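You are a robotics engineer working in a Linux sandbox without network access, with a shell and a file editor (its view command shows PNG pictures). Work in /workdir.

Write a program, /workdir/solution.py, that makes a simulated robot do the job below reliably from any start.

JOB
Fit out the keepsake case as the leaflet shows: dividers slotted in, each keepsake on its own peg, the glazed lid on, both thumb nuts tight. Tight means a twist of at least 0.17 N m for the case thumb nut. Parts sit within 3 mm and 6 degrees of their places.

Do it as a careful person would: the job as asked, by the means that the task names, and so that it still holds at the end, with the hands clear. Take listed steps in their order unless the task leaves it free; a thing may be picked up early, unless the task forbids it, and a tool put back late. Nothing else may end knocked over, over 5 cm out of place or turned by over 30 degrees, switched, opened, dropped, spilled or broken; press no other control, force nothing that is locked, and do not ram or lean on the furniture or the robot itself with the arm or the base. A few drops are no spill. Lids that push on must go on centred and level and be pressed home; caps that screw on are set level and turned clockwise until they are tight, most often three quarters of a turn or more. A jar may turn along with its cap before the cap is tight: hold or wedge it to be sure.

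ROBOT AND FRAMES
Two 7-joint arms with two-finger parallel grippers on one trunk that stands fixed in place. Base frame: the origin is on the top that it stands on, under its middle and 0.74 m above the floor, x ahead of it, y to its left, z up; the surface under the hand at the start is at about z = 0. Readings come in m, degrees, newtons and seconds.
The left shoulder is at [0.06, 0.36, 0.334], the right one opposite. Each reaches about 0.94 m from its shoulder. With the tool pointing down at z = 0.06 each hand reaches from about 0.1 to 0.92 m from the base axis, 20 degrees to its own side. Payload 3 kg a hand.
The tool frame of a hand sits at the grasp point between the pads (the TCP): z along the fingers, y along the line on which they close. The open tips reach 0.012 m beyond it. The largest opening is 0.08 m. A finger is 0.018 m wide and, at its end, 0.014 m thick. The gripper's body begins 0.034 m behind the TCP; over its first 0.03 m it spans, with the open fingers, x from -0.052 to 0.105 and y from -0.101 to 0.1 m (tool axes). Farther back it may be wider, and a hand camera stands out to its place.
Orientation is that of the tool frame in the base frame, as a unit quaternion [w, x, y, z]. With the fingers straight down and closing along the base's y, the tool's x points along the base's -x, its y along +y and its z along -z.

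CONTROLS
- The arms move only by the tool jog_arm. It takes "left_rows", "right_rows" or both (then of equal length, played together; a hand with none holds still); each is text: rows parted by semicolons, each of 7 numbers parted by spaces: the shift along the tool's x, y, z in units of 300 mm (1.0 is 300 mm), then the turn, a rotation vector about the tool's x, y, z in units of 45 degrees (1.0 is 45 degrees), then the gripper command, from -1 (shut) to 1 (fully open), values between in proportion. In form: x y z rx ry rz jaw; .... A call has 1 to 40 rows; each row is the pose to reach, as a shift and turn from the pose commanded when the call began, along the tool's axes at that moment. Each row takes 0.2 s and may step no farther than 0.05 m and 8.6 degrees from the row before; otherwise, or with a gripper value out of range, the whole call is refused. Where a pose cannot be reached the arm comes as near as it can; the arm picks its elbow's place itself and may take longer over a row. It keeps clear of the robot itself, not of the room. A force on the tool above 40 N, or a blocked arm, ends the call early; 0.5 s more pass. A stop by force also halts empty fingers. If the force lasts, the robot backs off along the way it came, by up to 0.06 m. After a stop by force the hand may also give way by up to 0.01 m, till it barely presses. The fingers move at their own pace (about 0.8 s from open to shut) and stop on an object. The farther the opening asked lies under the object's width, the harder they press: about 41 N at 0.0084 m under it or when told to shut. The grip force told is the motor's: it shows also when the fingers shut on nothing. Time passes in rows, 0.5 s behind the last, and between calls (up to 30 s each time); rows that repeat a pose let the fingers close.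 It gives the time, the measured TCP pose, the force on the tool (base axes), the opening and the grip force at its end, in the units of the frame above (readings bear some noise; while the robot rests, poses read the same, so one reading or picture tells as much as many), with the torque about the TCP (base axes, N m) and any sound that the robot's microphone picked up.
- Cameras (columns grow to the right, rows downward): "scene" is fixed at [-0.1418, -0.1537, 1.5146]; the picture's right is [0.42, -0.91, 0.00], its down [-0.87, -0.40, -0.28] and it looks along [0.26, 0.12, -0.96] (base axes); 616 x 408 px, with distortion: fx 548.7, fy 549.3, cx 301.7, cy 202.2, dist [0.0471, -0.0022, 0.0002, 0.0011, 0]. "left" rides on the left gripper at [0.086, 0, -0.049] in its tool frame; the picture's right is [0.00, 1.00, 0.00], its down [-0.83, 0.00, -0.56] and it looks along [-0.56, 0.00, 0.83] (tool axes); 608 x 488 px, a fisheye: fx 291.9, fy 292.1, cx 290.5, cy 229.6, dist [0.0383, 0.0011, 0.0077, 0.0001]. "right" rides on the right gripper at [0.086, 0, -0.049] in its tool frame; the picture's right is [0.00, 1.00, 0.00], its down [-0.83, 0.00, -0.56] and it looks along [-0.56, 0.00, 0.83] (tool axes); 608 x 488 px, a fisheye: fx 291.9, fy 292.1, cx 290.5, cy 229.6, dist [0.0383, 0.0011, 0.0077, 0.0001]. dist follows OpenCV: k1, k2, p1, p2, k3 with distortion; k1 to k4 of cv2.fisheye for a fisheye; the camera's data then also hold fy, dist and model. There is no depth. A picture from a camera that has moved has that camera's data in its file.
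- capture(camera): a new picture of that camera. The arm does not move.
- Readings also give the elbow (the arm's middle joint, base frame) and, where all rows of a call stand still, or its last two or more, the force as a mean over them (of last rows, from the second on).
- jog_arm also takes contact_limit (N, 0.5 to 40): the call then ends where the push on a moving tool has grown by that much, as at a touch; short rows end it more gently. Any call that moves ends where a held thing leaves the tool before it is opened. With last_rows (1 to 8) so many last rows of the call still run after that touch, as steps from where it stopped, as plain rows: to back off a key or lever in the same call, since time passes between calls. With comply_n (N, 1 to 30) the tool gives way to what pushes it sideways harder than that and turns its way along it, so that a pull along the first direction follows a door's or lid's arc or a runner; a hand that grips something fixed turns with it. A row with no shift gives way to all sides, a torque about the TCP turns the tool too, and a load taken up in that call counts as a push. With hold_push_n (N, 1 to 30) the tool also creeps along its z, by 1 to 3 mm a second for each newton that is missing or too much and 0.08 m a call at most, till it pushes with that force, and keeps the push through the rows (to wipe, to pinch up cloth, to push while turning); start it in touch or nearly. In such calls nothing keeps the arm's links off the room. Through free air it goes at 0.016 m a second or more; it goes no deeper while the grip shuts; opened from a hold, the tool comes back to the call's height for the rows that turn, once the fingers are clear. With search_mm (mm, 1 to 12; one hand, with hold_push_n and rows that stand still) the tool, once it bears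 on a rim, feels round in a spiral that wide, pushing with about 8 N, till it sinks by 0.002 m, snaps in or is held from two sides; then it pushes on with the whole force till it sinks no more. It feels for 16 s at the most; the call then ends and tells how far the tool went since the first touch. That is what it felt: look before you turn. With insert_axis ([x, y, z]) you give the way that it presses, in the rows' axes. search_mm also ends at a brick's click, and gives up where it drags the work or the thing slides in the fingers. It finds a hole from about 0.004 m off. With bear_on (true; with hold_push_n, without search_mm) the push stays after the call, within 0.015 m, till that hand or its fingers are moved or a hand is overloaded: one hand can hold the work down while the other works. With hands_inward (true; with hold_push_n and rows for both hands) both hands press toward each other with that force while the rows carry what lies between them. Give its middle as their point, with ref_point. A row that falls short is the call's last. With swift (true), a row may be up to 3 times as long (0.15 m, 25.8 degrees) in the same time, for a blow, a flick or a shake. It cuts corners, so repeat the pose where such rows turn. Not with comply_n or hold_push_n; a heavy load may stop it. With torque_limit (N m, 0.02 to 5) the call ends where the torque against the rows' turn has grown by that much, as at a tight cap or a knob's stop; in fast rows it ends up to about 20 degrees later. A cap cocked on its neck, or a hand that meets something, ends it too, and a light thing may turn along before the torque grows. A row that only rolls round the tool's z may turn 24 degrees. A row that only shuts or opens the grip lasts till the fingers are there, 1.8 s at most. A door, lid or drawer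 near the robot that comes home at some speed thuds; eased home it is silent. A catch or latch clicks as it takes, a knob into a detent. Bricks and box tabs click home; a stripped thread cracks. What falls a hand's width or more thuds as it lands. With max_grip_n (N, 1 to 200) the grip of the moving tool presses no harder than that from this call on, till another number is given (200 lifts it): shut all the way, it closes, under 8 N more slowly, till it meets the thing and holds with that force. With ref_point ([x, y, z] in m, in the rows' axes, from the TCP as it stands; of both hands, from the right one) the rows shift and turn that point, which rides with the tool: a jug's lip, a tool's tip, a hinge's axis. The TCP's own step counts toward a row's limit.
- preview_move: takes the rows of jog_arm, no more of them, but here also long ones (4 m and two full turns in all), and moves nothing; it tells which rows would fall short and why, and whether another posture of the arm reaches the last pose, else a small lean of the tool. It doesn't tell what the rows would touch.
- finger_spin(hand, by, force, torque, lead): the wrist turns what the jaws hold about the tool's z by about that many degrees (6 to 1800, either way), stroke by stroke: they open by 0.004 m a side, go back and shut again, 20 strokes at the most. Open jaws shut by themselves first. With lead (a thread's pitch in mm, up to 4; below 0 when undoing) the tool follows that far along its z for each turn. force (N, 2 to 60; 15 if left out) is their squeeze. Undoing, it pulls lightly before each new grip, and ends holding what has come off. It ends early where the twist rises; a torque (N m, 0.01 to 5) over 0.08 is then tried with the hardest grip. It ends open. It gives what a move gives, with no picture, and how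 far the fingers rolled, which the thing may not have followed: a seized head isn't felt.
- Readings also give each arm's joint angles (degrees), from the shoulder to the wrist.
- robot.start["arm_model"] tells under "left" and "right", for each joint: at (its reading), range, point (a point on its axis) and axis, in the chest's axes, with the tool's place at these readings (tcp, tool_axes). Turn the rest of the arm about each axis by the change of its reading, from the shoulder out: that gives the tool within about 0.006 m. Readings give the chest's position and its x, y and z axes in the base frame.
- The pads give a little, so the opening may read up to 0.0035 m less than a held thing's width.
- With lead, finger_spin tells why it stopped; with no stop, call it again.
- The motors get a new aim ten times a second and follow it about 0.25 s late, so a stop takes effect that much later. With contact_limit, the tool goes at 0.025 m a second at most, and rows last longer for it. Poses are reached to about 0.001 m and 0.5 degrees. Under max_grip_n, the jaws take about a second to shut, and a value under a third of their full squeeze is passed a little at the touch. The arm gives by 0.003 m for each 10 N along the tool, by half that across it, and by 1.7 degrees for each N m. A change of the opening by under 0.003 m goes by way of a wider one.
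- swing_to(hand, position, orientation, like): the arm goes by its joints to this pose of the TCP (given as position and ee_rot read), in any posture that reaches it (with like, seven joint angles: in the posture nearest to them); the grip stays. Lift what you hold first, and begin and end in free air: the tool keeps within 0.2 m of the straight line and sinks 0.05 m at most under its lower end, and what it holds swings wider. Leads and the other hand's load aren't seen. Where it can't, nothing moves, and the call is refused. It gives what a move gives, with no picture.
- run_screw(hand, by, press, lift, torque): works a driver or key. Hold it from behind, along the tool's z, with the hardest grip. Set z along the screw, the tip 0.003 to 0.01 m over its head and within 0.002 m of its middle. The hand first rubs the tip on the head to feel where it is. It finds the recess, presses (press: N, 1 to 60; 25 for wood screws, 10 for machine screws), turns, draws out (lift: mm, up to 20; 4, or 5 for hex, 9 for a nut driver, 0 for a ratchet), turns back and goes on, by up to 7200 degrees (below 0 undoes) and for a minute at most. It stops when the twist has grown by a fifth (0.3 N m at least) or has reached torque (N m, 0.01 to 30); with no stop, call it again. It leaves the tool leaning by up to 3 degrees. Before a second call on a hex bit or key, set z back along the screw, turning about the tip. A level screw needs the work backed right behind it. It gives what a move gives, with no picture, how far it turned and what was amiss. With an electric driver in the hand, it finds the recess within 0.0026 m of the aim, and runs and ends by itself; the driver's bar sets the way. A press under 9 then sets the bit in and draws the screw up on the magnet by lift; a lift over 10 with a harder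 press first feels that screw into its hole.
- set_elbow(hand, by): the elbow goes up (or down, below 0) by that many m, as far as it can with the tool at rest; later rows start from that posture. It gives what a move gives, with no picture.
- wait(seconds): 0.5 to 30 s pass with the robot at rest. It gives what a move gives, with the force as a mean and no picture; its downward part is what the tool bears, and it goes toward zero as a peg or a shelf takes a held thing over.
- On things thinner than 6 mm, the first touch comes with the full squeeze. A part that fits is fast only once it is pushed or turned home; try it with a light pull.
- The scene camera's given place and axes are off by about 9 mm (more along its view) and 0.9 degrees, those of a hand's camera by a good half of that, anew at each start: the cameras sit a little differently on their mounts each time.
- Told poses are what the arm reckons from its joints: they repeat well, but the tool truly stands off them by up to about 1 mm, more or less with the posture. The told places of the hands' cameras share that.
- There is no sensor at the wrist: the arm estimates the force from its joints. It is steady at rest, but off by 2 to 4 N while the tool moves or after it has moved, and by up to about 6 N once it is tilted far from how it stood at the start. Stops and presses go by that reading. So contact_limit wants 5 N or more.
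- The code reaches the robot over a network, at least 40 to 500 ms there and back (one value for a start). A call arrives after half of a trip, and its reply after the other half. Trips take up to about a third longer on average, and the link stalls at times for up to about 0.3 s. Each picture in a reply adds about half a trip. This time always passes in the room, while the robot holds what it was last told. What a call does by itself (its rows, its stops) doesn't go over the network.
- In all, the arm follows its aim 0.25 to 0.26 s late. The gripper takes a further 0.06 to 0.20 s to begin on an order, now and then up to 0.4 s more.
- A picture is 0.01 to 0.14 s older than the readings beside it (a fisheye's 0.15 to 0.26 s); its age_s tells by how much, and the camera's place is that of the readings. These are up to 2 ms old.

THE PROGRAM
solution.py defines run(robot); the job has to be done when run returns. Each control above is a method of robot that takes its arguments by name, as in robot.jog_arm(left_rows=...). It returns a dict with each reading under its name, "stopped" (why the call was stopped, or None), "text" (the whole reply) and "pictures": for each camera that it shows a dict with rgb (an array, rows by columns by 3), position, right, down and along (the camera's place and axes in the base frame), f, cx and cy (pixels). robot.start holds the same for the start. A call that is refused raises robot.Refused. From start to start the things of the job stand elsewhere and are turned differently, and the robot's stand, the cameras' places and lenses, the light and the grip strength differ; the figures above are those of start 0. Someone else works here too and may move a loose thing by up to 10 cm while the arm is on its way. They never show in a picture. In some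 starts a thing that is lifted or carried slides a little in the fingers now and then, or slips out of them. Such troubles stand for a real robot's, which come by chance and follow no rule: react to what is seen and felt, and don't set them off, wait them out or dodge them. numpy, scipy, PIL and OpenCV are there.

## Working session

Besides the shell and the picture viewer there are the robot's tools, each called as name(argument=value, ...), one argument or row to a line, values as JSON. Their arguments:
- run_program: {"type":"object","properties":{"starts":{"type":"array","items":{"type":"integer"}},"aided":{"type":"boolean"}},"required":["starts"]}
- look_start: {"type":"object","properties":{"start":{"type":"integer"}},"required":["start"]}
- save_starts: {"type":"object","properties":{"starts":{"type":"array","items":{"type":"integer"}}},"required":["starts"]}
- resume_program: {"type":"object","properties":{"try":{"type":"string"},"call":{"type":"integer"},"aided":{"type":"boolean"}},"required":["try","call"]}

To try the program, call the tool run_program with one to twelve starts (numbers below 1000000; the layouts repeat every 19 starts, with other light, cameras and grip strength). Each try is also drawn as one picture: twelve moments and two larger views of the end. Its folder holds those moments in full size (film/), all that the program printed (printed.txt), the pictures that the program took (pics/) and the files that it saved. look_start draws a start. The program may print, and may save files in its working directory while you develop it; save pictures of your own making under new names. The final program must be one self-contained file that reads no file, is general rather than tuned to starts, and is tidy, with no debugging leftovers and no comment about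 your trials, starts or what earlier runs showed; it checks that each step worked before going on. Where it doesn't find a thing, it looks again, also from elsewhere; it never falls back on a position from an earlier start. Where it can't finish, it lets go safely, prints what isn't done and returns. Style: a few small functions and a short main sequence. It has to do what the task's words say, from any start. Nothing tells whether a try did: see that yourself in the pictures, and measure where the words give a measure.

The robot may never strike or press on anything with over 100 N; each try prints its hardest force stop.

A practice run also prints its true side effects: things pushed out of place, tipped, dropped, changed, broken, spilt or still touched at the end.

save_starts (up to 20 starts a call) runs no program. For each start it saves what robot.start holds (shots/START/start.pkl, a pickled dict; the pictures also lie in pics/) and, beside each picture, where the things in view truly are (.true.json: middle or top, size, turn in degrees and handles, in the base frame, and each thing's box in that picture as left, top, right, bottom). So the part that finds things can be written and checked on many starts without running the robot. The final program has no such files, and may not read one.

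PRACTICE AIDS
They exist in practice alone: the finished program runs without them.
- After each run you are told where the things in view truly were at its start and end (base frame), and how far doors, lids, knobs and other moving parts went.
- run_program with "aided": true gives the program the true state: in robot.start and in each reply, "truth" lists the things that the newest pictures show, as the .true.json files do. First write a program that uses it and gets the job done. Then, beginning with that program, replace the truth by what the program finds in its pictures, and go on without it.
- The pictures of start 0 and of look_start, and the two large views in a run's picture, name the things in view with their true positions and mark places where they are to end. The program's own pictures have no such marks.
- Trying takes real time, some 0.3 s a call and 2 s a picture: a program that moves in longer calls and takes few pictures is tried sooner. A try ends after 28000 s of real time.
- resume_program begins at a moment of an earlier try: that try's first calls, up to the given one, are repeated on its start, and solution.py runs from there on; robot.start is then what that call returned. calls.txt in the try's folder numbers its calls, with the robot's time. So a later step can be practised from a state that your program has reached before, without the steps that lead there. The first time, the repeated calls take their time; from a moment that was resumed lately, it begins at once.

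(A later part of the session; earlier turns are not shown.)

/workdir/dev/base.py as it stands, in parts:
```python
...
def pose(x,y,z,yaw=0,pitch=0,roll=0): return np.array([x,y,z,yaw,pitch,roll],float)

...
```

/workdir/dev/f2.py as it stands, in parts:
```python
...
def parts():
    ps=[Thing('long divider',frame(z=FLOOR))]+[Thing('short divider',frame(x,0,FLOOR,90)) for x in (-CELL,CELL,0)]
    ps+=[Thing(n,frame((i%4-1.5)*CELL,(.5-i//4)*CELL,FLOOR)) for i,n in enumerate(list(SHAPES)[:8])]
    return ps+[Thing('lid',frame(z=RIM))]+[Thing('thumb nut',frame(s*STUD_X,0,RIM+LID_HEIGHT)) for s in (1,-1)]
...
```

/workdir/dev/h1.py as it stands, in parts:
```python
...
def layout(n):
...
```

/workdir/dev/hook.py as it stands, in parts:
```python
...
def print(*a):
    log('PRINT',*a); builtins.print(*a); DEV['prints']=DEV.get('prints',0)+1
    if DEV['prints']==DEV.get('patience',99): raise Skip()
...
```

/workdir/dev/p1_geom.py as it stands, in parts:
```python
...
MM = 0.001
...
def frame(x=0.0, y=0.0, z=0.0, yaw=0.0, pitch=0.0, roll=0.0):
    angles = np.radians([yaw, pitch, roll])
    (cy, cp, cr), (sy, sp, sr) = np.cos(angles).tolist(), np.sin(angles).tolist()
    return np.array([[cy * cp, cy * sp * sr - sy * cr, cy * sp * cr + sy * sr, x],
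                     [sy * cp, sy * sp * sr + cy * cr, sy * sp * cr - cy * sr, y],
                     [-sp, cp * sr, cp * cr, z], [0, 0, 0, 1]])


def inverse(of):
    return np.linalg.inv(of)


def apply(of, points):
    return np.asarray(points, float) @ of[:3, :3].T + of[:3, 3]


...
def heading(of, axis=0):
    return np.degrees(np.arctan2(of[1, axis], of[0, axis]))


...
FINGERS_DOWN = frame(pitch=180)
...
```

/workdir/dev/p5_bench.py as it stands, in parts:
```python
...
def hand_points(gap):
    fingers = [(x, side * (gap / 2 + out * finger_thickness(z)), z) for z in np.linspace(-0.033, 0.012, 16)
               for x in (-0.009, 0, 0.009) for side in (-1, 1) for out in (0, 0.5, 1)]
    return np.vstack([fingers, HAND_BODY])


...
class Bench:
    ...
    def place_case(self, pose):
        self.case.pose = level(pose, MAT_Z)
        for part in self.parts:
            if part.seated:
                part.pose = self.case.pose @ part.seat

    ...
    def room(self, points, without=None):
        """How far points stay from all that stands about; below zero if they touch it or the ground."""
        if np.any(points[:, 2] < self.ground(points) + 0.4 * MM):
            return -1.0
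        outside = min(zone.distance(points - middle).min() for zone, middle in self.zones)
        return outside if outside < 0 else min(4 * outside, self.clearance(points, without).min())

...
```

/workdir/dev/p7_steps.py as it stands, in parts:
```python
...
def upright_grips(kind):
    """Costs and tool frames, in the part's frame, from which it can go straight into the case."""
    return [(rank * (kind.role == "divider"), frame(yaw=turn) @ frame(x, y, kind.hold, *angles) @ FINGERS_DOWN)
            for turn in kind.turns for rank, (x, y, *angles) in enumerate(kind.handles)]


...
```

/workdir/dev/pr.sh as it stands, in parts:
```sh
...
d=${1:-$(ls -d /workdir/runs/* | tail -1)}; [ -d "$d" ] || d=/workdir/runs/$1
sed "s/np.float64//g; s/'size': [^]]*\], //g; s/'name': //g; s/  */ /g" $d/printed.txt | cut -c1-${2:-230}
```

```bash
cd /workdir; for s in 64 61 76; do echo == $s; grep -E "PROBE|PRINT|look_at_load| take w|^#[0-9]* t[0-9]* case" runs/033_start$s/log.txt | cut -d'|' -f1 | cut -d' ' -f3- | sed 's/, / /g; s/change \[[^]]*\]//; s/stopped in row//; s/(left hand)//; s/the push on the tool.*//; s/; the commanded.*//' | cut -c1-215 | awk '/look_at_load/{a=$0;next} /^case/{next} {print $0 (a?"  <<"substr(a,14):""); a=""}'; done
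```

```text
== 64
PROBE empty roll 0 along 0 goal [438.7 306.8 39.0 -45.5 -0.0 0.0] open 28.2 left 9.7 lag [-0.1 -0.8] F [-0.1 -0.2 1.8] [-0.15 0.04 0.09]  14 : the force on the tool changed by as much as was asked
PROBE empty roll 3.5 along 0 goal [437.9 306.1 39.0 -45.5 -0.0 3.5] open 28.2 left 6.0 lag [0.4 -0.4] F [2.4 -0.3 0.7] [0.02 0.33 -0.11]  17 : the force on the tool changed by as much as was asked
PROBE empty roll 7 along 0 goal [437.3 305.8 38.9 -45.4 -0.0 7.0] open 28.2 left 0.6 lag [0.2 -0.1] F [0.9 -1.5 1.3] [0.08 0.39 0.02]  23 : the force on the tool changed by as much as was asked
PROBE empty roll 7 along 2 goal [438.9 307.4 38.9 -45.4 -0.0 7.0] open 28.2 left 5.0 lag [-0.0 -0.2] F [2.3 -1.0 1.6] [0.0 0.47 0.13]  19 : the force on the tool changed by as much as was asked
take width 3.2 in hand [-17.2 0.1 -26.5 180.0 -0.1 -0.2] 
take width 3.2 in hand [-22.8 0.0 -25.4 180.0 0.0 -0.0]   << at [406.0 215.0 79.0] err [-0.6 0.3 -1.5] tilt 0/0 
PROBE empty roll 7 along 0 goal [436.7 306.0 38.9 -45.2 -0.0 7.0] open 28.2 left 0.1 lag [-0.3 -0.7] F [1.8 -1.2 0.2] [0.14 0.34 0.0]  24 : the force on the tool changed by as much as was asked  << at [406.0 276.0 80.0] err [-0.3 -0.2 -1.0] tilt 0/0 
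PROBE empty roll 7 along -1.5 goal [435.4 305.0 38.9 -45.2 -0.0 7.0] open 28.2 left 0.7 lag [0.0 -0.1] F [0.9 -0.6 1.8] [0.17 0.3 -0.08]  23 : the force on the tool changed by as much as was asked
PROBE empty roll 10 along 0 goal [436.0 305.6 38.8 -45.2 -0.0 10.0] open 28.2 left 2.4 lag [0.1 -0.2] F [2.6 -0.4 2.0] [0.1 0.39 -0.1]  22 : the force on the tool changed by as much as was asked
take width 28.2 in hand [-0.1 -0.0 -22.9 135.0 -0.1 0.3] 
== 61
PROBE empty roll 0 along 0 goal [431.0 211.6 39.0 -44.9 -0.0 0.0] open 28.2 left 10.4 lag [0.2 -0.7] F [-1.5 -0.8 0.8] [-0.07 -0.12 -0.06]  13 : the force on the tool changed by as much as was asked
PROBE empty roll 3.5 along 0 goal [430.4 210.8 39.0 -44.9 -0.0 3.5] open 28.2 left 5.9 lag [0.3 -0.6] F [-0.8 -0.9 0.8] [-0.12 0.0 0.14]  17 : the force on the tool changed by as much as was asked
PROBE empty roll 7 along 0 goal [429.8 210.4 38.9 -44.8 -0.0 7.0] open 28.2 left 0.6 lag [-0.3 -0.4] F [-0.7 -1.2 0.2] [-0.05 -0.09 0.08]  23 : the force on the tool changed by as much as was asked
PROBE empty roll 7 along 2 goal [431.4 211.7 38.9 -44.8 -0.0 7.0] open 28.2 left 4.8 lag [0.1 -0.7] F [-1.4 -1.3 2.4] [-0.08 -0.13 0.06]  19 : the force on the tool changed by as much as was asked
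take width 3.2 in hand [-16.5 0.2 -26.1 -0.0 0.0 0.4] 
take width 3.2 in hand [-22.5 0.1 -25.7 180.0 0.0 -0.2]   << at [401.0 118.0 80.0] err [-0.4 0.2 -1.1] tilt 0/0 
PROBE empty roll 7 along 0 goal [428.5 211.2 38.9 -44.6 -0.0 7.0] open 28.2 left 1.8 lag [0.8 -0.5] F [-0.5 -0.7 0.8] [0.03 -0.06 0.14]  22 : the force on the tool changed by as much as was asked  << at [400.0 181.0 80.0] err [-0.4 -0.3 -1.1] tilt 0/0 
PROBE empty roll 7 along -1.5 goal [427.5 210.3 38.9 -44.6 -0.0 7.0] open 28.2 left 1.9 lag [0.5 -0.6] F [-0.1 0.3 2.6] [-0.03 0.05 0.07]  23 : the force on the tool changed by as much as was asked
PROBE empty roll 10 along 0 goal [427.8 210.5 38.8 -44.5 -0.0 10.0] open 28.2 left 3.6 lag [0.3 0.1] F [0.4 1.0 0.0] [-0.22 0.05 0.08]  22 : the force on the tool changed by as much as was asked
take width 28.5 in hand [0.5 -0.1 -21.5 74.7 0.1 -0.2] 
PROBE roll 7 along 0 aside 0 left 2.8 lag [-0.6 -0.6] F [-1.8 -0.2 1.0] [-0.14 -0.02 -0.03]  13 : the force on the tool changed by as much as was asked  << at [429.0 212.0 78.0] err [-0.8 1.3 0.2] tilt 7/7 
PROBE roll 7 along -1 aside 0 left 1.4 lag [0.2 -0.0] F [0.0 1.2 1.6] [-0.06 0.0 0.03]  14 : the force on the tool changed by as much as was asked  << at [429.0 213.0 75.0] err [-1.0 1.5 -0.2] tilt 7/8 
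PROBE roll 7 along -2 aside 0 left 1.4 lag [0.6 0.4] F [-0.4 0.7 2.4] [-0.09 -0.07 0.0]  14 : the force on the tool changed by as much as was asked  << at [428.0 212.0 77.0] err [-1.1 1.6 0.3] tilt 7/8 
PROBE roll 7 along 1 aside 0 left 6.8 lag [-0.5 -1.3] F [-1.5 0.5 0.5] [-0.17 -0.05 0.03]  10 : the force on the tool changed by as much as was asked  << at [430.0 214.0 77.0] err [-1.0 1.2 0.0] tilt 7/8 
PROBE roll 3.5 along 0 aside 0 left 3.1 lag [0.1 -0.8] F [-0.3 -1.7 2.0] [0.1 -0.04 -0.03]  12 : the force on the tool changed by as much as was asked  << at [430.0 214.0 77.0] err [-1.4 1.0 0.5] tilt 3/5 
PROBE roll 3.5 along -1 aside 0 left 2.9 lag [0.2 -0.7] F [-0.1 0.2 -0.2] [-0.03 0.05 0.11]  13 : the force on the tool changed by as much as was asked  << at [428.0 214.0 78.0] err [-0.5 1.7 -0.1] tilt 3/7 
PROBE roll 0 along 0 aside 0 left 9.3 lag [-0.3 -0.9] F [-0.3 -2.6 1.4] [0.0 -0.1 0.1]  6 : the force on the tool changed by as much as was asked  << at [429.0 215.0 78.0] err [-0.8 0.7 -0.2] tilt 0/8 
PROBE roll 7 along -1 aside 1.2 left 1.7 lag [0.1 0.3] F [-0.6 0.4 1.6] [-0.07 -0.1 0.0]  15 : the force on the tool changed by as much as was asked  << at [429.0 213.0 78.0] err [-0.7 1.0 0.6] tilt 6/10 
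PROBE roll 7 along -1 aside -1.2 left 1.4 lag [0.8 -0.8] F [-0.5 0.2 1.9] [-0.15 -0.1 0.05]  14 : the force on the tool changed by as much as was asked  << at [427.0 214.0 77.0] err [-0.7 0.8 0.3] tilt 6/10 
PROBE roll 10 along -1 aside 0 left 2.3 lag [0.2 -0.4] F [0.1 0.8 2.5] [-0.12 0.01 -0.03]  14 : the force on the tool changed by as much as was asked  << at [427.0 214.0 77.0] err [-1.6 0.8 0.2] tilt 10/11 
PROBE roll 7 along -3 aside 0 left 1.1 lag [0.9 1.0] F [2.9 2.3 2.5] [-0.12 -0.08 0.08]  14 : the force on the tool changed by as much as was asked  << at [427.0 212.0 77.0] err [-1.2 1.3 0.3] tilt 6/8 
PROBE roll 7 along 0 aside 0 left 1.2 lag [-0.3 -0.5] F [-0.5 0.0 0.2] [-0.17 -0.14 -0.04]  15 : the force on the tool changed by as much as was asked  << at [428.0 214.0 78.0] err [-1.1 1.0 0.5] tilt 6/8 
== 76
PROBE empty roll 0 along 0 goal [438.1 207.6 39.0 -45.0 -0.0 0.0] open 28.5 left 9.6 lag [-0.7 -0.8] F [-1.2 0.6 0.4] [-0.16 -0.04 -0.16]  13 : the force on the tool changed by as much as was asked
PROBE empty roll 3.5 along 0 goal [437.5 206.9 39.0 -45.0 -0.0 3.5] open 28.5 left 8.1 lag [0.8 -0.4] F [-0.5 1.8 0.0] [-0.3 0.04 -0.21]  15 : the force on the tool changed by as much as was asked
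PROBE empty roll 7 along 0 goal [437.0 206.2 38.9 -45.0 -0.0 7.0] open 28.5 left -0.1 lag [-0.7 0.1] F [-1.2 0.2 1.0] [-0.09 -0.21 -0.23]  24 : the force on the tool changed by as much as was asked
PROBE empty roll 7 along 2 goal [438.5 207.5 38.9 -45.0 -0.0 7.0] open 28.3 left 5.5 lag [0.1 0.1] F [-1.6 -0.6 2.0] [0.02 -0.05 -0.3]  18 : the force on the tool changed by as much as was asked
take width 3.2 in hand [-17.0 0.1 -26.9 -0.1 -0.3 0.1] 
take width 3.2 in hand [-21.6 0.2 -26.4 179.7 0.3 -0.1]   << at [408.0 115.0 80.0] err [0.1 -0.6 -1.0] tilt 0/0 
PROBE empty roll 7 along 0 goal [436.5 206.5 38.9 -44.8 -0.0 7.0] open 28.1 left 1.8 lag [-0.2 -0.8] F [-0.6 -0.6 1.4] [-0.04 0.12 -0.32]  22 : the force on the tool changed by as much as was asked  << at [407.0 177.0 80.0] err [0.2 -1.5 -1.0] tilt 0/0 
PROBE empty roll 7 along -1.5 goal [435.7 205.5 38.9 -44.9 -0.0 7.0] open 28.1 left 2.0 lag [0.4 -0.2] F [0.9 0.6 2.7] [-0.12 0.24 -0.16]  21 : the force on the tool changed by as much as was asked
PROBE empty roll 10 along 0 goal [436.0 205.8 38.8 -44.8 -0.0 10.0] open 28.1 left 3.9 lag [0.0 0.2] F [-0.7 -0.8 2.5] [-0.06 0.02 -0.33]  21 : the force on the tool changed by as much as was asked
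take width 28.3 in hand [0.0 0.1 -22.2 90.2 -0.3 -0.2] 
PROBE roll 7 along 0 aside 0 left 5.1 lag [-0.2 0.2] F [0.0 2.5 2.0] [-0.35 0.19 -0.24]  10 : the force on the tool changed by as much as was asked  << at [439.0 207.0 79.0] err [-0.2 1.0 0.1] tilt 7/6 
PROBE roll 7 along -1 aside 0 left 4.7 lag [0.2 0.5] F [-0.2 0.7 0.8] [-0.11 0.06 -0.26]  11 : the force on the tool changed by as much as was asked  << at [437.0 206.0 78.0] err [-0.1 0.4 -0.3] tilt 6/6 
PROBE roll 7 along -2 aside 0 left 6.0 lag [0.5 0.6] F [1.1 3.4 0.7] [0.06 0.03 -0.23]  10 : the force on the tool changed by as much as was asked  << at [436.0 205.0 78.0] err [-0.1 0.1 -0.1] tilt 6/6 
PROBE roll 7 along 1 aside 0 left 6.7 lag [-0.0 -1.1] F [-0.5 -0.5 1.1] [0.0 -0.03 -0.1]  8 : the force on the tool changed by as much as was asked  << at [438.0 208.0 77.0] err [-0.9 0.7 0.4] tilt 6/6 
PROBE roll 3.5 along 0 aside 0 left 5.7 lag [-0.2 0.3] F [-0.6 0.9 2.3] [-0.15 -0.05 -0.23]  9 : the force on the tool changed by as much as was asked  << at [438.0 208.0 77.0] err [-0.3 0.7 0.3] tilt 3/3 
PROBE roll 3.5 along -1 aside 0 left 4.4 lag [0.2 0.9] F [0.0 1.2 1.6] [-0.02 0.07 -0.27]  11 : the force on the tool changed by as much as was asked  << at [437.0 207.0 78.0] err [-0.8 1.0 -0.2] tilt 3/3 
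PROBE roll 0 along 0 aside 0 left 8.0 lag [-1.2 -0.8] F [-1.3 0.1 1.2] [-0.18 -0.03 -0.17]  8 : the force on the tool changed by as much as was asked  << at [438.0 207.0 78.0] err [-0.5 0.6 0.0] tilt 0/2 
PROBE roll 7 along -1 aside 1.2 left 1.6 lag [-0.2 1.3] F [-0.5 1.6 2.8] [-0.05 0.04 -0.21]  13 : the force on the tool changed by as much as was asked  << at [438.0 206.0 77.0] err [-0.9 1.1 0.4] tilt 6/6 
PROBE roll 7 along -1 aside -1.2 left 1.8 lag [0.8 -0.2] F [-0.3 0.4 3.3] [-0.21 0.07 -0.3]  15 : the force on the tool changed by as much as was asked  << at [436.0 207.0 77.0] err [-1.0 0.6 -0.5] tilt 7/7 
PROBE roll 10 along -1 aside 0 left 3.6 lag [-0.3 0.4] F [-0.2 1.3 2.5] [-0.13 0.05 -0.31]  12 : the force on the tool changed by as much as was asked  << at [437.0 206.0 77.0] err [-0.1 0.8 0.1] tilt 10/9 
PROBE roll 7 along -3 aside 0 left 18.9 lag [0.8 -1.0] F [-0.1 0.3 4.8] [-0.06 0.31 -0.19]  4 : the force on the tool changed by as much as was asked  << at [435.0 204.0 78.0] err [-0.8 0.4 -0.3] tilt 6/7 
PROBE roll 7 along 0 aside 0 left 2.0 lag [-0.3 -0.3] F [0.2 0.5 2.1] [-0.14 0.27 -0.21]  14 : the force on the tool changed by as much as was asked  << at [436.0 207.0 77.0] err [-0.5 0.7 0.4] tilt 7/7 
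PROBE before search roll 7 along -2.5 aside 0 left 5.6 lag [1.0 0.6] F [0.6 1.4 2.1] [-0.12 0.1 -0.21]  10 : the force on the tool changed by as much as was asked  << at [435.0 205.0 77.0] err [-0.9 0.5 -0.6] tilt 6/7 
PROBE searched left 1.0 lag [1.5 2.0] F [-1.3 1.0 3.2] [-0.34 -0.05 -0.09]  2 : it sank and bears again or is held from two sides
PROBE before search roll 7 along -1 aside 2 left 5.4 lag [-0.3 0.9] F [-0.3 1.0 1.9] [-0.15 0.11 -0.11]  10 : the force on the tool changed by as much as was asked  << at [438.0 205.0 78.0] err [-0.2 0.8 -0.2] tilt 7/7 
PROBE searched left 2.9 lag [6.3 6.6] F [-2.5 2.1 0.8] [-0.05 0.03 -0.39] None
PROBE before search roll 7 along 1.5 aside 0 left 3.3 lag [-0.2 -0.8] F [-1.1 1.3 1.8] [-0.29 0.11 -0.32]  12 : the force on the tool changed by as much as was asked  << at [438.0 208.0 78.0] err [-0.2 0.6 -0.2] tilt 6/8 
PROBE searched left 1.5 lag [0.4 -0.9] F [-0.9 -0.4 3.5] [-0.07 0.13 -0.26]  2 : it sank and bears again or is held from two sides
```

```bash
cd /workdir; for r in 033_start64 033_start61 032_start87 032_start70 032_start61 032_start64; do echo == $r; grep -n -B3 -A3 "left the tool" runs/$r/log.txt | cut -d'|' -f1 | sed 's/, / /g' | cut -c1-170; done; tail -8 runs/033_start64/calls.txt
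```

```text
== 033_start64
52-#186 t373 approach left [589.9 -84.4 21.4 -135.0 0.0 0.0] direct True 
53-#195 t385 close_in at [589.0 -85.0 10.0] err [-0.3 -1.4 -0.8] tilt 0/0 
54-#199 t392 take width 28.2 in hand [-0.1 -0.0 -22.9 135.0 -0.1 0.3] 
55:#201 t400 jog_arm STOP stopped in row 33 (left hand): the held thing left the tool; the commanded pose is now the measured one ['heard: thud' 'stopped in row 33 (left 
56-#201 t400 Traceback (most recent call last):
57-  File "solution.py" line 1522 in run
58-    try: globals().get('main',_run)(robot)
== 033_start61
100-#281 t458 case [398.2 121.5 9.0 -88.9] [0.398 0.12 0.046]
101-#283 t464 lower left 1.2 lag [-0.3 -0.5 1.2 -0.3] F [-0.5 0.0 0.2 -0.17 -0.14 -0.04] 
102-#283 t464 PROBE roll 7 along 0 aside 0 left 1.2 lag [-0.3 -0.5] F [-0.5 0.0 0.2] [-0.17 -0.14 -0.04] stopped in row 15 (left hand): the force on the tool changed by a
103:#286 t468 jog_arm STOP stopped in row 3 (left hand): the held thing left the tool; the commanded pose is now the measured one ['stopped in row 3 (left hand): the held
104-#286 t468 Traceback (most recent call last):
105-  File "solution.py" line 1522 in run
106-    try: globals().get('main',_run)(robot)
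== 032_start87
108-#367 t596 approach right [190.1 110.5 42.1 135.0 0.0 -0.0] direct True 
109-#376 t605 close_in at [191.0 112.0 27.0] err [0.6 1.5 -0.2] tilt 0/0 
110-#380 t611 take width 7.8 in hand [0.1 0.0 -32.2 -135.0 0.1 0.1] 
111:#382 t612 jog_arm STOP stopped in row 1 (right hand): the held thing left the tool; the commanded pose is now the measured one ['stopped in row 1 (right hand): the he
112-#382 t612 take_aim TROUBLE it slipped out of the fingers 
113-#382 t612 PRINT table bell: it slipped out of the fingers
114-#388 t618 TRUTH-CHANGE table bell [0.19 0.11 0.027] -> [0.203 0.116 0.027] tilt 0
== 032_start70
108-#344 t515 look_closer at [515.0 -114.0 27.0] err [-0.2 -0.3 -0.4] tilt 0/0 doubtful False 
109-#347 t520 approach right [514.8 -114.3 41.6 90.0 0.0 0.0] direct True 
110-#356 t530 close_in at [515.0 -114.0 26.0] err [-0.2 -0.2 -0.6] tilt 0/0 
111:#359 t536 jog_arm STOP stopped in row 4 (right hand): the held thing left the tool; the commanded pose is now the measured one ['stopped in row 4 (right hand): the he
112-#359 t536 take TROUBLE it slipped out of the fingers 1.00/127 1.00/127 0.97/285 0.94/158 0.93/468 0.87/183
113-#359 t536 PRINT table bell: it slipped out of the fingers
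114-#395 t580 search case at [406.0 163.0 34.0] err [0.4 0.2 -12.2] tilt 0/0 
== 032_start61
219-#778 t1279 close_in at [287.0 402.0 16.0] err [-0.7 0.5 -0.5] tilt 0/0 
220-#781 t1284 draw_aside [31.0 0.5 5.7 0.0 -0.1 -0.1] 
221-#782 t1286 take width 15.7 in hand [-0.4 -66.0 -17.1 -0.1 -0.2 0.0] 
222:#784 t1286 jog_arm STOP stopped in row 1 (right hand): the held thing left the tool; the commanded pose is now the measured one ['stopped in row 1 (right hand): the h
223-#784 t1286 take_aim TROUBLE it slipped out of the fingers 
224-#784 t1286 PRINT lid: it slipped out of the fingers
225-#787 t1289 preview right hand would fall short: row 29 30 31 (row 29: joint 2 7 at its end (1 is at the shoulder); short by 0.005 m and 87.0 degrees; another posture 
== 032_start64
324-#1184 t2386 take width 23.7 in hand [0.7 0.0 -15.5 119.7 0.0 -0.0] 
325-#1184 t2386 take_aim TROUBLE no hand finds room to get there 
326-#1184 t2386 PRINT thumb nut: no hand finds room to get there
327:#1186 t2389 jog_arm STOP stopped in row 1 (left hand): the held thing left the tool; the commanded pose is now the measured one ['stopped in row 1 (left hand): the he
328-#1186 t2389 PRINT The hand does not come free: it slipped out of the fingers
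329-#1190 t2398 TRUTH-CHANGE case thumb nut [0.461 -0.018 0.014] -> [0.452 -0.01 0.014] tilt 0
330-#1191 t2401 END cpu 226 rss 265 MB
194 383.8 s capture
195 385.2 s jog_arm
196 387.3 s jog_arm
197 388.7 s jog_arm
198 390.4 s jog_arm
199 391.8 s jog_arm
200 392.5 s preview_move
201 399.8 s jog_arm
```

```bash
cd /workdir/dev; cat h1.py; cat ed.py; cat g1.py | head -40
```

```text
from devlib import *
from f2 import Fake
TN={'case':'keepsake case','lid':'glazed case lid','thumb nut':'case thumb nut'}
def layout(n):
    d=json.load(open(f'../shots/{n}/pics/000_scene.true.json')); ts=d if isinstance(d,list) else d['things']
    T={}
    for t in ts: T.setdefault(t['name'],[]).append(t)
    b=Bench(Fake,leaflet_parts()); c=T['keepsake case'][0]
    b.place_case(frame(*c['centre'][:2],MAT_Z,wrap(c['yaw']+90,180)-90))
    ld=T['long divider'][0]['centre']; b.mat=frame(ld[0]+.058,ld[1])
    behind=b.mat@frame(.1855); b.fixtures.append((LEAFLET,behind@frame(z=.005,pitch=30))); b.walls.append((WALL,behind))
    for p in b.parts:
        l=T.get(TN.get(p.name,p.name))
        if not l: print('missing',n,p.name); continue
        t=l.pop(0); p.truth=t
        loc=apply(inverse(b.mat),t['centre']); out=np.abs(loc[:2])-MAT.halves[0,:2]
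        yaw=t['yaw'] if t['tilt']<5 else (0 if loc[0]>0 else 180) if out[0]>out[1] else (90 if loc[1]>0 else -90)
        p.pose=frame(*t['centre'],yaw,t['tilt'])@inverse(p.kind.middle)
        p.pose=settled(p.kind,p.pose[None],b.ground)[0]
    note_holders(b)
    return b
def best(b,options,arms):
    moves=[]
    for (cost,tools,plan),(arm,extra) in itertools.product(options,arms.items()):
        st=[arm.stance(t) for t in tools]; strain=max(arm.strain(s) for s in st)
        moves.append(Move(cost+extra+strain,arm,st,plan))
    moves=sorted((m for m in moves if m.cost<50),key=lambda m:m.cost)
    return moves
def plan(b,p):
    seat=b.case.pose@p.seat
    far={arm:min(8,arm.strain(np.r_[seat[:3,3],arm.easy_yaw(seat[:3,3]),0,0])) for arm in b.arms}
    m=best(b,grip_options(b,p,upright_grips(p.kind),p.kind.gap),far)
    if m: return 'direct' if far[m[0].arm]<8 else 'handover',m
    if p.kind.round:
        m=best(b,itertools.islice(grip_options(b,p,slanted_grips(p),p.kind.gap+.006),250),dict.fromkeys(b.arms,0))
        if m: return 'slant',m
    return 'NONE',[]
if __name__=='__main__':
  for n in map(int,sys.argv[1:]):
    b=layout(n)
    for p in b.parts:
        if p.pose is None: continue
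        t0=time.time(); how,m=plan(b,p)
        if how!='direct' or m[0].cost>3.0:
            print(n,p.name,(p.pose[:2,3]*1e3).round(),'tilt %d'%lean(p.pose),how,len(m),*(['%.1f'%m[0].cost,m[0].arm.side,(m[0].stances[1]*[1e3,1e3,1e3,1,1,1]).round(), 'tilt after %d'%lean(set_down_pose(p.kind,inverse(m[0].plan))[1]@inverse(m[0].plan)) if how=='slant' else ''] if m else []),'zone %.1f'%(1e3*min(z.distance(apply(tool_frame(m[0].stances[1]),hand_points(.036))-c).min() for z,c in b.zones)) if m else '','%.1fs'%(time.time()-t0))
        p.seated=True; b.place_case(b.case.pose)
def sub(f,a,b):
    s=open(f).read(); assert s.count(a)==1,(f,a,s.count(a)); open(f,'w').write(s.replace(a,b))
def fn(f,name,text,indent=''):
    """replace def name in file f by text ('' deletes)"""
    import re
    s=open(f).read(); m=re.search(r'^%sdef %s\(.*?(?=\n\n%s%s\S|\Z)'%(indent,name,'' if indent else '\n',indent) if not indent else r'^%sdef %s\(.*?(?=\n\n    def |\n\n    @|\n\n\n|\Z)'%(indent,name),s,re.S|re.M); assert m,(f,name)
    end=m.end()
    if not text:
        while s[end:end+1]=='\n': end+=1
    open(f,'w').write(s[:m.start()]+text.strip('\n')+('\n' if end==len(s) and text else '')+s[end:])
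from devlib import *
from f2 import Fake
from f1 import err
def bench_at(r,k=0):
    st=r.states[k]; b=Bench(Fake,leaflet_parts()); b.mat=st['mat']; b.case.pose=st['case']
    for (n,p) in st['fix']: b.fixtures.append((LEAFLET if n=='leaflet' else HOLDER,p))
    for p,(pose,seated) in zip(b.parts,st['parts']): p.pose,p.seated=pose,seated
    return b
def truths(views):
    T={}
    for v in views:
        for t in v.truth or []: T.setdefault(t['name'],[]); (t not in T[t['name']]) and T[t['name']].append(t)
    return T
if __name__=='__main__':
  for name in ('017_start0','017_start4','017_start6'):
    r=Run(name); b=bench_at(r); b.fixtures=b.fixtures[:4]
    views=[r.view(n) for n in (8,12,16,33,37,41)]; T=truths(views)
    for p in b.parts: p.pose=None
    sights=[Sight(v,b.obstacles(),b.mat) for v in views]
    for kn in ('long divider','short divider'):
      k=KINDS[kn]
      for spot in itertools.islice(likely_spots(k,sights),5):
        rough=rough_poses(k,spot,sights,b.ground)[0]; sh=sharpen(k,rough.pose,views,b.obstacles())
        g,s=likeness(k,sh.pose[None],sights)
        print(name,kn,P(spot)[[0,1,3]],'rough %.3f %.2f'%rough[:2],err(k,rough.pose,T),'| sharp %.2f gain %.3f %.2f'%(sh.support,g[0],s[0]),err(k,sh.pose,T))
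```

```bash
cd /workdir/dev; mkdir -p bak/032; cp p[0-9]_*.py hook.py bak/032/; export OMP_NUM_THREADS=1 OPENBLAS_NUM_THREADS=1; cat > t1.py <<'E'
from h1 import *
b=layout(0)
for p in b.parts[:4]: p.seated=True
b.place_case(b.case.pose); part=b.parts[4]; b.load=part
for hold,pre in ((22,0),(21,7),(21,8),(20.5,7.5)):
    r=np.radians(pre); grip=frame(0,-.012*np.sin(r),(hold-12+12*np.cos(r))*MM,0,0,pre)@FINGERS_DOWN; ih=inverse(grip)
    hand=hand_points(.0295); unt=frame(yaw=heading(FINGERS_DOWN@ih)); out=[]
    for yaw,roll in itertools.product(range(0,360,15),(0,-3.5,3.5,-7,7)):
        seat=part.seat@frame(yaw=yaw)@frame(z=.006,roll=roll)@frame(z=-.006)@unt; tool=b.case.pose@seat@inverse(ih)
        rooms=[b.room(apply(frame(z=o*MM)@tool,hand))*1e3 for o in (0,1.5,3,4.5,12)]
        out.append((min(rooms[1],rooms[4]),yaw,roll,np.round(rooms,1)))
    print(hold,pre)
    for o in sorted(out,key=lambda o:-o[0])[:9]: print('  ',o[1:])
E
python t1.py
```

```text
22 0
   (45, 7, array([0.8, 0.8, 1.4, 1.5, 2. ]))
   (225, -7, array([0.8, 0.8, 1.4, 1.5, 2. ]))
   (45, 3.5, array([-0.3, -0.3,  1. ,  1. ,  2.6]))
   (225, -3.5, array([-0.3, -0.3,  1. ,  1. ,  2.6]))
   (0, 7, array([-1.6, -0.9, -0.9, -0.5,  0.2]))
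   (90, 7, array([-1.6, -0.9, -0.9, -0.5,  0.2]))
   (180, -7, array([-1.6, -0.9, -0.9, -0.5,  0.2]))
   (270, -7, array([-1.6, -0.9, -0.9, -0.5,  0.2]))
   (30, 7, array([-1.6, -1.4, -1.4, -1. , -0.4]))
21 7
   (45, 0, array([0.1, 0.8, 1.1, 1.9, 2.4]))
   (45, 3.5, array([-1.3, -0.4,  0.4,  0.4,  1.7]))
   (45, -3.5, array([-0.6, -0.6,  0. ,  0.7,  2.8]))
   (60, 0, array([-1.8, -1.1, -0.9, -0.9,  0. ]))
   (0, 0, array([-1.4, -1.1, -0.4, -0.4,  0.6]))
   (30, 0, array([-1.8, -1.1, -0.9, -0.9,  0. ]))
   (90, 0, array([-1.4, -1.1, -0.4, -0.4,  0.6]))
   (225, -7, array([-2. , -1.4, -1.4, -0.5,  1.4]))
   (90, 3.5, array([-1.6, -1.6, -1.5, -1.2, -0.1]))
21 8
   (45, 0, array([-0.4,  1. ,  1. ,  1.4,  2.3]))
   (45, -3.5, array([-0.2, -0.2,  0.6,  1. ,  2.7]))
   (45, 3.5, array([-1.5, -1. ,  0.3,  0.3,  1.6]))
   (90, 3.5, array([-1.4, -1.4, -1.4, -1.4, -0.2]))
   (90, -3.5, array([-2.4, -1.6, -1.6, -1. ,  1. ]))
   (0, -3.5, array([-2.4, -1.6, -1.6, -1. ,  1. ]))
   (45, -7, array([-1.6, -1.6, -1.4, -0.2,  1.5]))
   (0, 0, array([-1.6, -1.6, -0.6, -0.6,  0.3]))
   (30, 0, array([-2. , -1.6, -1.1, -1.1, -0. ]))
20.5 7.5
   (45, 0, array([-0.6,  0.9,  1.1,  1.1,  2.4]))
   (45, -3.5, array([-0.4, -0.4, -0.2,  0.9,  2.6]))
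   (45, 3.5, array([-1.4, -1.2,  0.3,  0.4,  1.6]))
   (90, 0, array([-1.5, -1.5, -0.5, -0.5,  0.3]))
   (0, 0, array([-1.5, -1.5, -0.5, -0.5,  0.3]))
   (90, 3.5, array([-1.5, -1.5, -1.5, -1.3, -0.1]))
   (225, -7, array([-2.8, -1.6, -1.6, -1.3,  1.2]))
   (60, 3.5, array([-1.7, -1.7, -1.7, -1.7, -0.7]))
   (60, 7, array([-1.7, -1.7, -1.7, -1.7, -1. ]))
```

```bash
cd /workdir/dev; export OMP_NUM_THREADS=1 OPENBLAS_NUM_THREADS=1; cat > t2.py <<'E'
from h1 import *
b=layout(0)
class A: pass
for i,part in enumerate(b.parts):
    b.load=part; k=part.kind
    op={'divider':3.2,'lid':15.7,'nut':24}.get(k.role) or {'urchin shell':28.5,'pine cone':25,'thread reel':24,'table bell':8,'bottle cork':26,'chess pawn':16,'toy lighthouse':20,'painted egg':25}[k.name]
    for c,grip in upright_grips(k)[:len(k.handles)]:
        ih=inverse(grip); hand=hand_points((op+1)*MM); unt=frame(yaw=heading(FINGERS_DOWN@ih)) if k.round else np.eye(4); out=[]
        leans = (0, -3.5, 3.5, -7, 7) if k.role == "keepsake" and k.hold < 0.028 else (0,)
        for yaw,roll in itertools.product(k.turns,leans):
            seat=part.seat@frame(yaw=yaw)@frame(z=.006,roll=roll)@frame(z=-.006)@unt; tool=b.case.pose@seat@inverse(ih)
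            out.append((round(b.room(np.vstack([apply(frame(z=o*MM)@tool,hand) for o in (1.5,12)]))*1e3,1),yaw,roll))
        print(k.name,sorted(out,reverse=True)[:8])
    part.seated=True; b.load=None; b.place_case(b.case.pose)
E
python t2.py | sed 's/np.float64//g'
```

```text
long divider [((15.5), 180, 0), ((15.5), 0, 0)]
long divider [((15.0), 180, 0), ((15.0), 0, 0)]
short divider [((1.0), 180, 0), ((1.0), 0, 0)]
short divider [((1.0), 180, 0), ((1.0), 0, 0)]
short divider [((6.5), 180, 0), ((6.5), 0, 0)]
short divider [((13.5), 180, 0), ((13.5), 0, 0)]
short divider [((1.0), 180, 0), ((1.0), 0, 0)]
short divider [((1.0), 180, 0), ((1.0), 0, 0)]
short divider [((6.5), 180, 0), ((6.5), 0, 0)]
short divider [((13.5), 180, 0), ((13.5), 0, 0)]
short divider [((11.0), 180, 0), ((11.0), 0, 0)]
short divider [((11.0), 180, 0), ((11.0), 0, 0)]
short divider [((15.5), 180, 0), ((15.5), 0, 0)]
short divider [((13.5), 180, 0), ((13.5), 0, 0)]
urchin shell [((0.8), 225, -7), ((0.8), 45, 7), ((-0.3), 225, -3.5), ((-0.3), 45, 3.5), ((-0.9), 270, -7), ((-0.9), 180, -7), ((-0.9), 90, 7), ((-0.9), 0, 7)]
pine cone [((3.0), 270, 0), ((3.0), 90, 0), ((2.5), 315, 7), ((2.5), 225, -7), ((2.5), 135, -7), ((2.5), 45, 7), ((2.4), 315, 3.5), ((2.4), 225, -3.5)]
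thread reel [((3.5), 270, 0), ((3.5), 90, 0), ((2.7), 315, 0), ((2.7), 225, 0), ((2.7), 135, 0), ((2.7), 45, 0), ((2.5), 180, 0), ((2.5), 0, 0)]
table bell [((7.0), 315, 0), ((7.0), 135, 0), ((6.9), 270, 0), ((6.9), 180, 0), ((6.9), 90, 0), ((6.9), 0, 0), ((5.5), 345, 0), ((5.5), 330, 0)]
bottle cork [((2.5), 315, 0), ((2.5), 225, 0), ((2.5), 135, 0), ((2.5), 45, 0), ((1.8), 270, 0), ((1.8), 180, 0), ((1.8), 90, 0), ((1.8), 0, 0)]
chess pawn [((7.5), 270, 0), ((7.5), 90, 0), ((5.9), 300, 0), ((5.9), 285, 0), ((5.9), 120, 0), ((5.9), 105, 0), ((4.5), 315, 0), ((4.5), 225, 0)]
toy lighthouse [((5.5), 270, 0), ((5.5), 90, 0), ((4.1), 240, 0), ((4.1), 60, 0), ((4.0), 255, 0), ((4.0), 75, 0), ((3.6), 300, 0), ((3.6), 120, 0)]
painted egg [((2.4), 225, 7), ((2.4), 225, 3.5), ((2.4), 45, -3.5), ((2.4), 45, -7), ((1.0), 225, 0), ((1.0), 45, 0), ((0.8), 270, 7), ((0.8), 180, 7)]
lid [((7.0), 180, 0), ((7.0), 0, 0)]
lid [((7.0), 180, 0), ((7.0), 0, 0)]
thumb nut [((5.0), 345, 0), ((5.0), 330, 0), ((5.0), 315, 0), ((5.0), 300, 0), ((5.0), 285, 0), ((5.0), 270, 0), ((5.0), 255, 0), ((5.0), 240, 0)]
thumb nut [((5.0), 345, 0), ((5.0), 330, 0), ((5.0), 315, 0), ((5.0), 300, 0), ((5.0), 285, 0), ((5.0), 270, 0), ((5.0), 255, 0), ((5.0), 240, 0)]
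```

```bash
cd /workdir/dev; wc -l p*.py hook.py; cat p5_bench.py
```

```text
  211 p1_geom.py
  155 p2_view.py
  247 p3_find.py
  120 p4_arm.py
  157 p5_bench.py
  143 p6_survey.py
  378 p7_steps.py
   50 prof.py
  114 hook.py
 1575 total


# ---------------------------------------------------------------- the bench and the room on it

HAND_BODY = np.vstack([Block(box).skin(spacing * MM) for *box, spacing in [
    (0, 0, 30, 202, -36, -34, 5), (0, 0, 44, 202, -105, -44, 10), (-38, 0, 28, 32, -46, -45, 5),
    (84, 0, 22, 26, -51, -50, 5), (26.5, 0, 157, 30, -100, -64, 12)]] + [Turned(*[(50, z) for z in range(-300, -100, 24)]).skin()])
# The arms keep the hands out of these zones round their bases and round the mast.
BASE_ZONE, MAST_ZONE = Turned((104, 0), (104, 900)), Turned((66, 0), (66, 35), (53, 36), (53, 900))
Move = namedtuple("Move", "cost arm stances plan")


def hand_points(gap):
    fingers = [(x, side * (gap / 2 + out * finger_thickness(z)), z) for z in np.linspace(-0.033, 0.012, 16)
               for x in (-0.009, 0, 0.009) for side in (-1, 1) for out in (0, 0.5, 1)]
    return np.vstack([fingers, HAND_BODY])


def alike(stance, other):
    """1 for equal stances, falling toward 0 as they differ."""
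    return np.exp(-np.sum(((stance - other) / [0.03, 0.03, 0.03, 30, 15, 15]) ** 2))


def distinct(moves):
    """The moves, without those that end much like an earlier one."""
    while moves:
        best = moves[0]
        yield best
        moves = [move for move in moves if move.arm is not best.arm or alike(move.stances[-1], best.stances[-1]) < 0.82]


class Thing:
    """A loose thing with its seat in the case; its pose is None while nobody knows where it is."""

    def __init__(self, name, seat=None):
        self.name, self.kind, self.shape, self.seat = name, KINDS[name], KINDS[name].shape, seat
        self.pose, self.seated, self.doubtful, self.misses = None, False, False, 0


class Bench:
    """Both arms and all that stands on the table. One arm works at a time; the other is parked."""

    def __init__(self, robot, parts):
        self.robot, self.parts = robot, parts
        self.arms = [Arm(robot, "left"), Arm(robot, "right")]
        self.case, self.mat, self.walls = Thing("case"), None, []
        self.fixtures = [(MAST, frame()), *[(ARM_BASE, frame(*arm.shoulder)) for arm in self.arms]]
        self.zones = [(MAST_ZONE, [-0.02, 0, 0]), *[(BASE_ZONE, [*arm.shoulder, 0]) for arm in self.arms]]
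        self.load, self.in_hand, self.width, self.taken_at = None, None, 0.0, None
        self.unsure, self.surveys = False, 0
        self.chosen, self.failed = [], []

    def place_case(self, pose):
        self.case.pose = level(pose, MAT_Z)
        for part in self.parts:
            if part.seated:
                part.pose = self.case.pose @ part.seat

    def outfit(self):
        """The case with the dividers and the lid that it has so far."""
        return Assembly((CASE, frame()), *[(part.shape, part.seat) for part in self.parts if part.seated and not part.kind.round])

    def obstacles(self, without=None):
        things = [thing for thing in (self.case, *self.parts) if thing.pose is not None]
        studs = [] if self.case.pose is None else [(STUDS, self.case.pose)]
        return self.fixtures + studs + [(thing.shape, thing.pose) for thing in things if thing not in (without, self.load)]

    def in_front(self, of):
        """What may hide a part of a thing."""
        return self.obstacles(of) + [(MAT, self.mat @ frame(z=-MM))]

    def ground(self, points):
        """The height of the mat or the table under points."""
        if self.mat is None:
            return MAT_Z
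        return MAT_Z * np.all(np.abs(apply(inverse(self.mat), points)[..., :2]) < MAT.halves[0, :2], axis=-1)

    def clearance(self, points, without=None):
        return np.min([shape.distance(apply(inverse(pose), points)) for shape, pose in self.obstacles(without) + self.walls], axis=0)

    def room(self, points, without=None):
        """How far points stay from all that stands about; below zero if they touch it or the ground."""
        if np.any(points[:, 2] < self.ground(points) + 0.4 * MM):
            return -1.0
        outside = min(zone.distance(points - middle).min() for zone, middle in self.zones)
        return outside if outside < 0 else min(4 * outside, self.clearance(points, without).min())

    def cramp(self, tools, gap, without=None):
        """A cost for how tight it gets for the hand at these tool frames."""
        points = hand_points(gap)
        room = self.room(np.vstack([apply(tool, points) for tool in tools]), without)
        return 4 * np.exp(-room / 0.006) if room > MM else np.inf

    def hidden(self, part, tool):
        """Whether something stands between the camera and the part's foot."""
        return self.room(np.linspace((part.pose @ part.kind.middle)[:3, 3], (tool @ CAMERA_MOUNT)[:3, 3], 30), part) < 0.012

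    def route(self, arm, stance):
        """The lowest roomy way for the hand and its load to go up, over, and down to stance."""
        points = hand_points(arm.gap)[::2]
        if self.load:
            points = np.vstack([points, apply(self.in_hand, self.load.kind.skin[::3])])
        ways = []
        for height, turn_first in itertools.product((0.12, 0.16, 0.22, 0.29, 0.36), (None, True, False)):
            start, end = (raised(at, max(0, height - at[2])) for at in (arm.aim, stance))
            bend = start if turn_first is None else np.r_[start[:3], end[3:]] if turn_first else np.r_[end[:3], start[3:]]
            way = arm.arc(start, bend) + arm.arc(bend, end)
            lack = sum(max(0, 0.012 - self.room(apply(tool_frame(row), points))) for row in rows_between(way, 0.05, 15))
            ways.append((lack, way + [stance]))
            if not lack:
                break
        return min(ways, key=lambda way: way[0])[1]

    def park(self):
        """Take the working arm out of the way, which also untwists it."""
        arm = self.arm
        if np.allclose(arm.at[:3], arm.rest[:3], atol=0.005):
            return
        for _ in range(4):
            if arm.jog(rows_between([arm.aim, *self.route(arm, arm.rest)], 0.04, 8)) or arm.at[2] > 0.25:
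                return arm.tuck()
            into_the_open = 0.06 * unit(np.array([0.35 - arm.aim[0], 0, 0.33 - arm.aim[2], 0, 0, 0]))
            arm.jog(rows_between([arm.aim, arm.aim + into_the_open], 0.02, 8), contact_limit=10)
        raise Trouble(f"the {arm.side} hand is stuck")

    def use(self, arm):
        if arm is not self.arm:
            self.park()
            self.arm = arm

    def choose(self, options, arms=None, gap=None):
        """Of options (cost, tool frames to pass, plan), go to the start of the best one that an arm can do.

        arms gives each arm that may be used a cost; without it, the working arm goes on.
        Moves that are like one which has failed come later.
        """
        moves = []
        for (cost, tools, plan), (arm, extra) in itertools.product(options, (arms or {self.arm: 0}).items()):
            stances = [arm.stance(tool) for tool in tools]
            strain = max(arm.strain(stance) for stance in stances)
            extra += sum(5 * alike(stances[-1], move.stances[-1]) for move in self.failed if move.arm is arm)
            moves.append(Move(cost + extra + strain + 0.7 * (arm is not self.arm), arm, stances, plan))
        moves = sorted((move for move in moves if move.cost < 50), key=lambda move: move.cost)
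        for afresh in (self.arm.contorted and not self.load, True) if moves else ():
            if afresh:
                self.park()
            for move in itertools.islice(distinct(moves), 15):
                self.use(move.arm)
                move.arm.gap = gap or move.arm.gap
                route = self.route(move.arm, move.stances[0])
                if move.arm.reaches(route + move.stances):
                    self.chosen = [move]
                    move.arm.move(*route)
                    if len(move.stances) == 1 or move.arm.reaches(move.stances):
                        return move
        raise Trouble("no hand finds room to get there")
```

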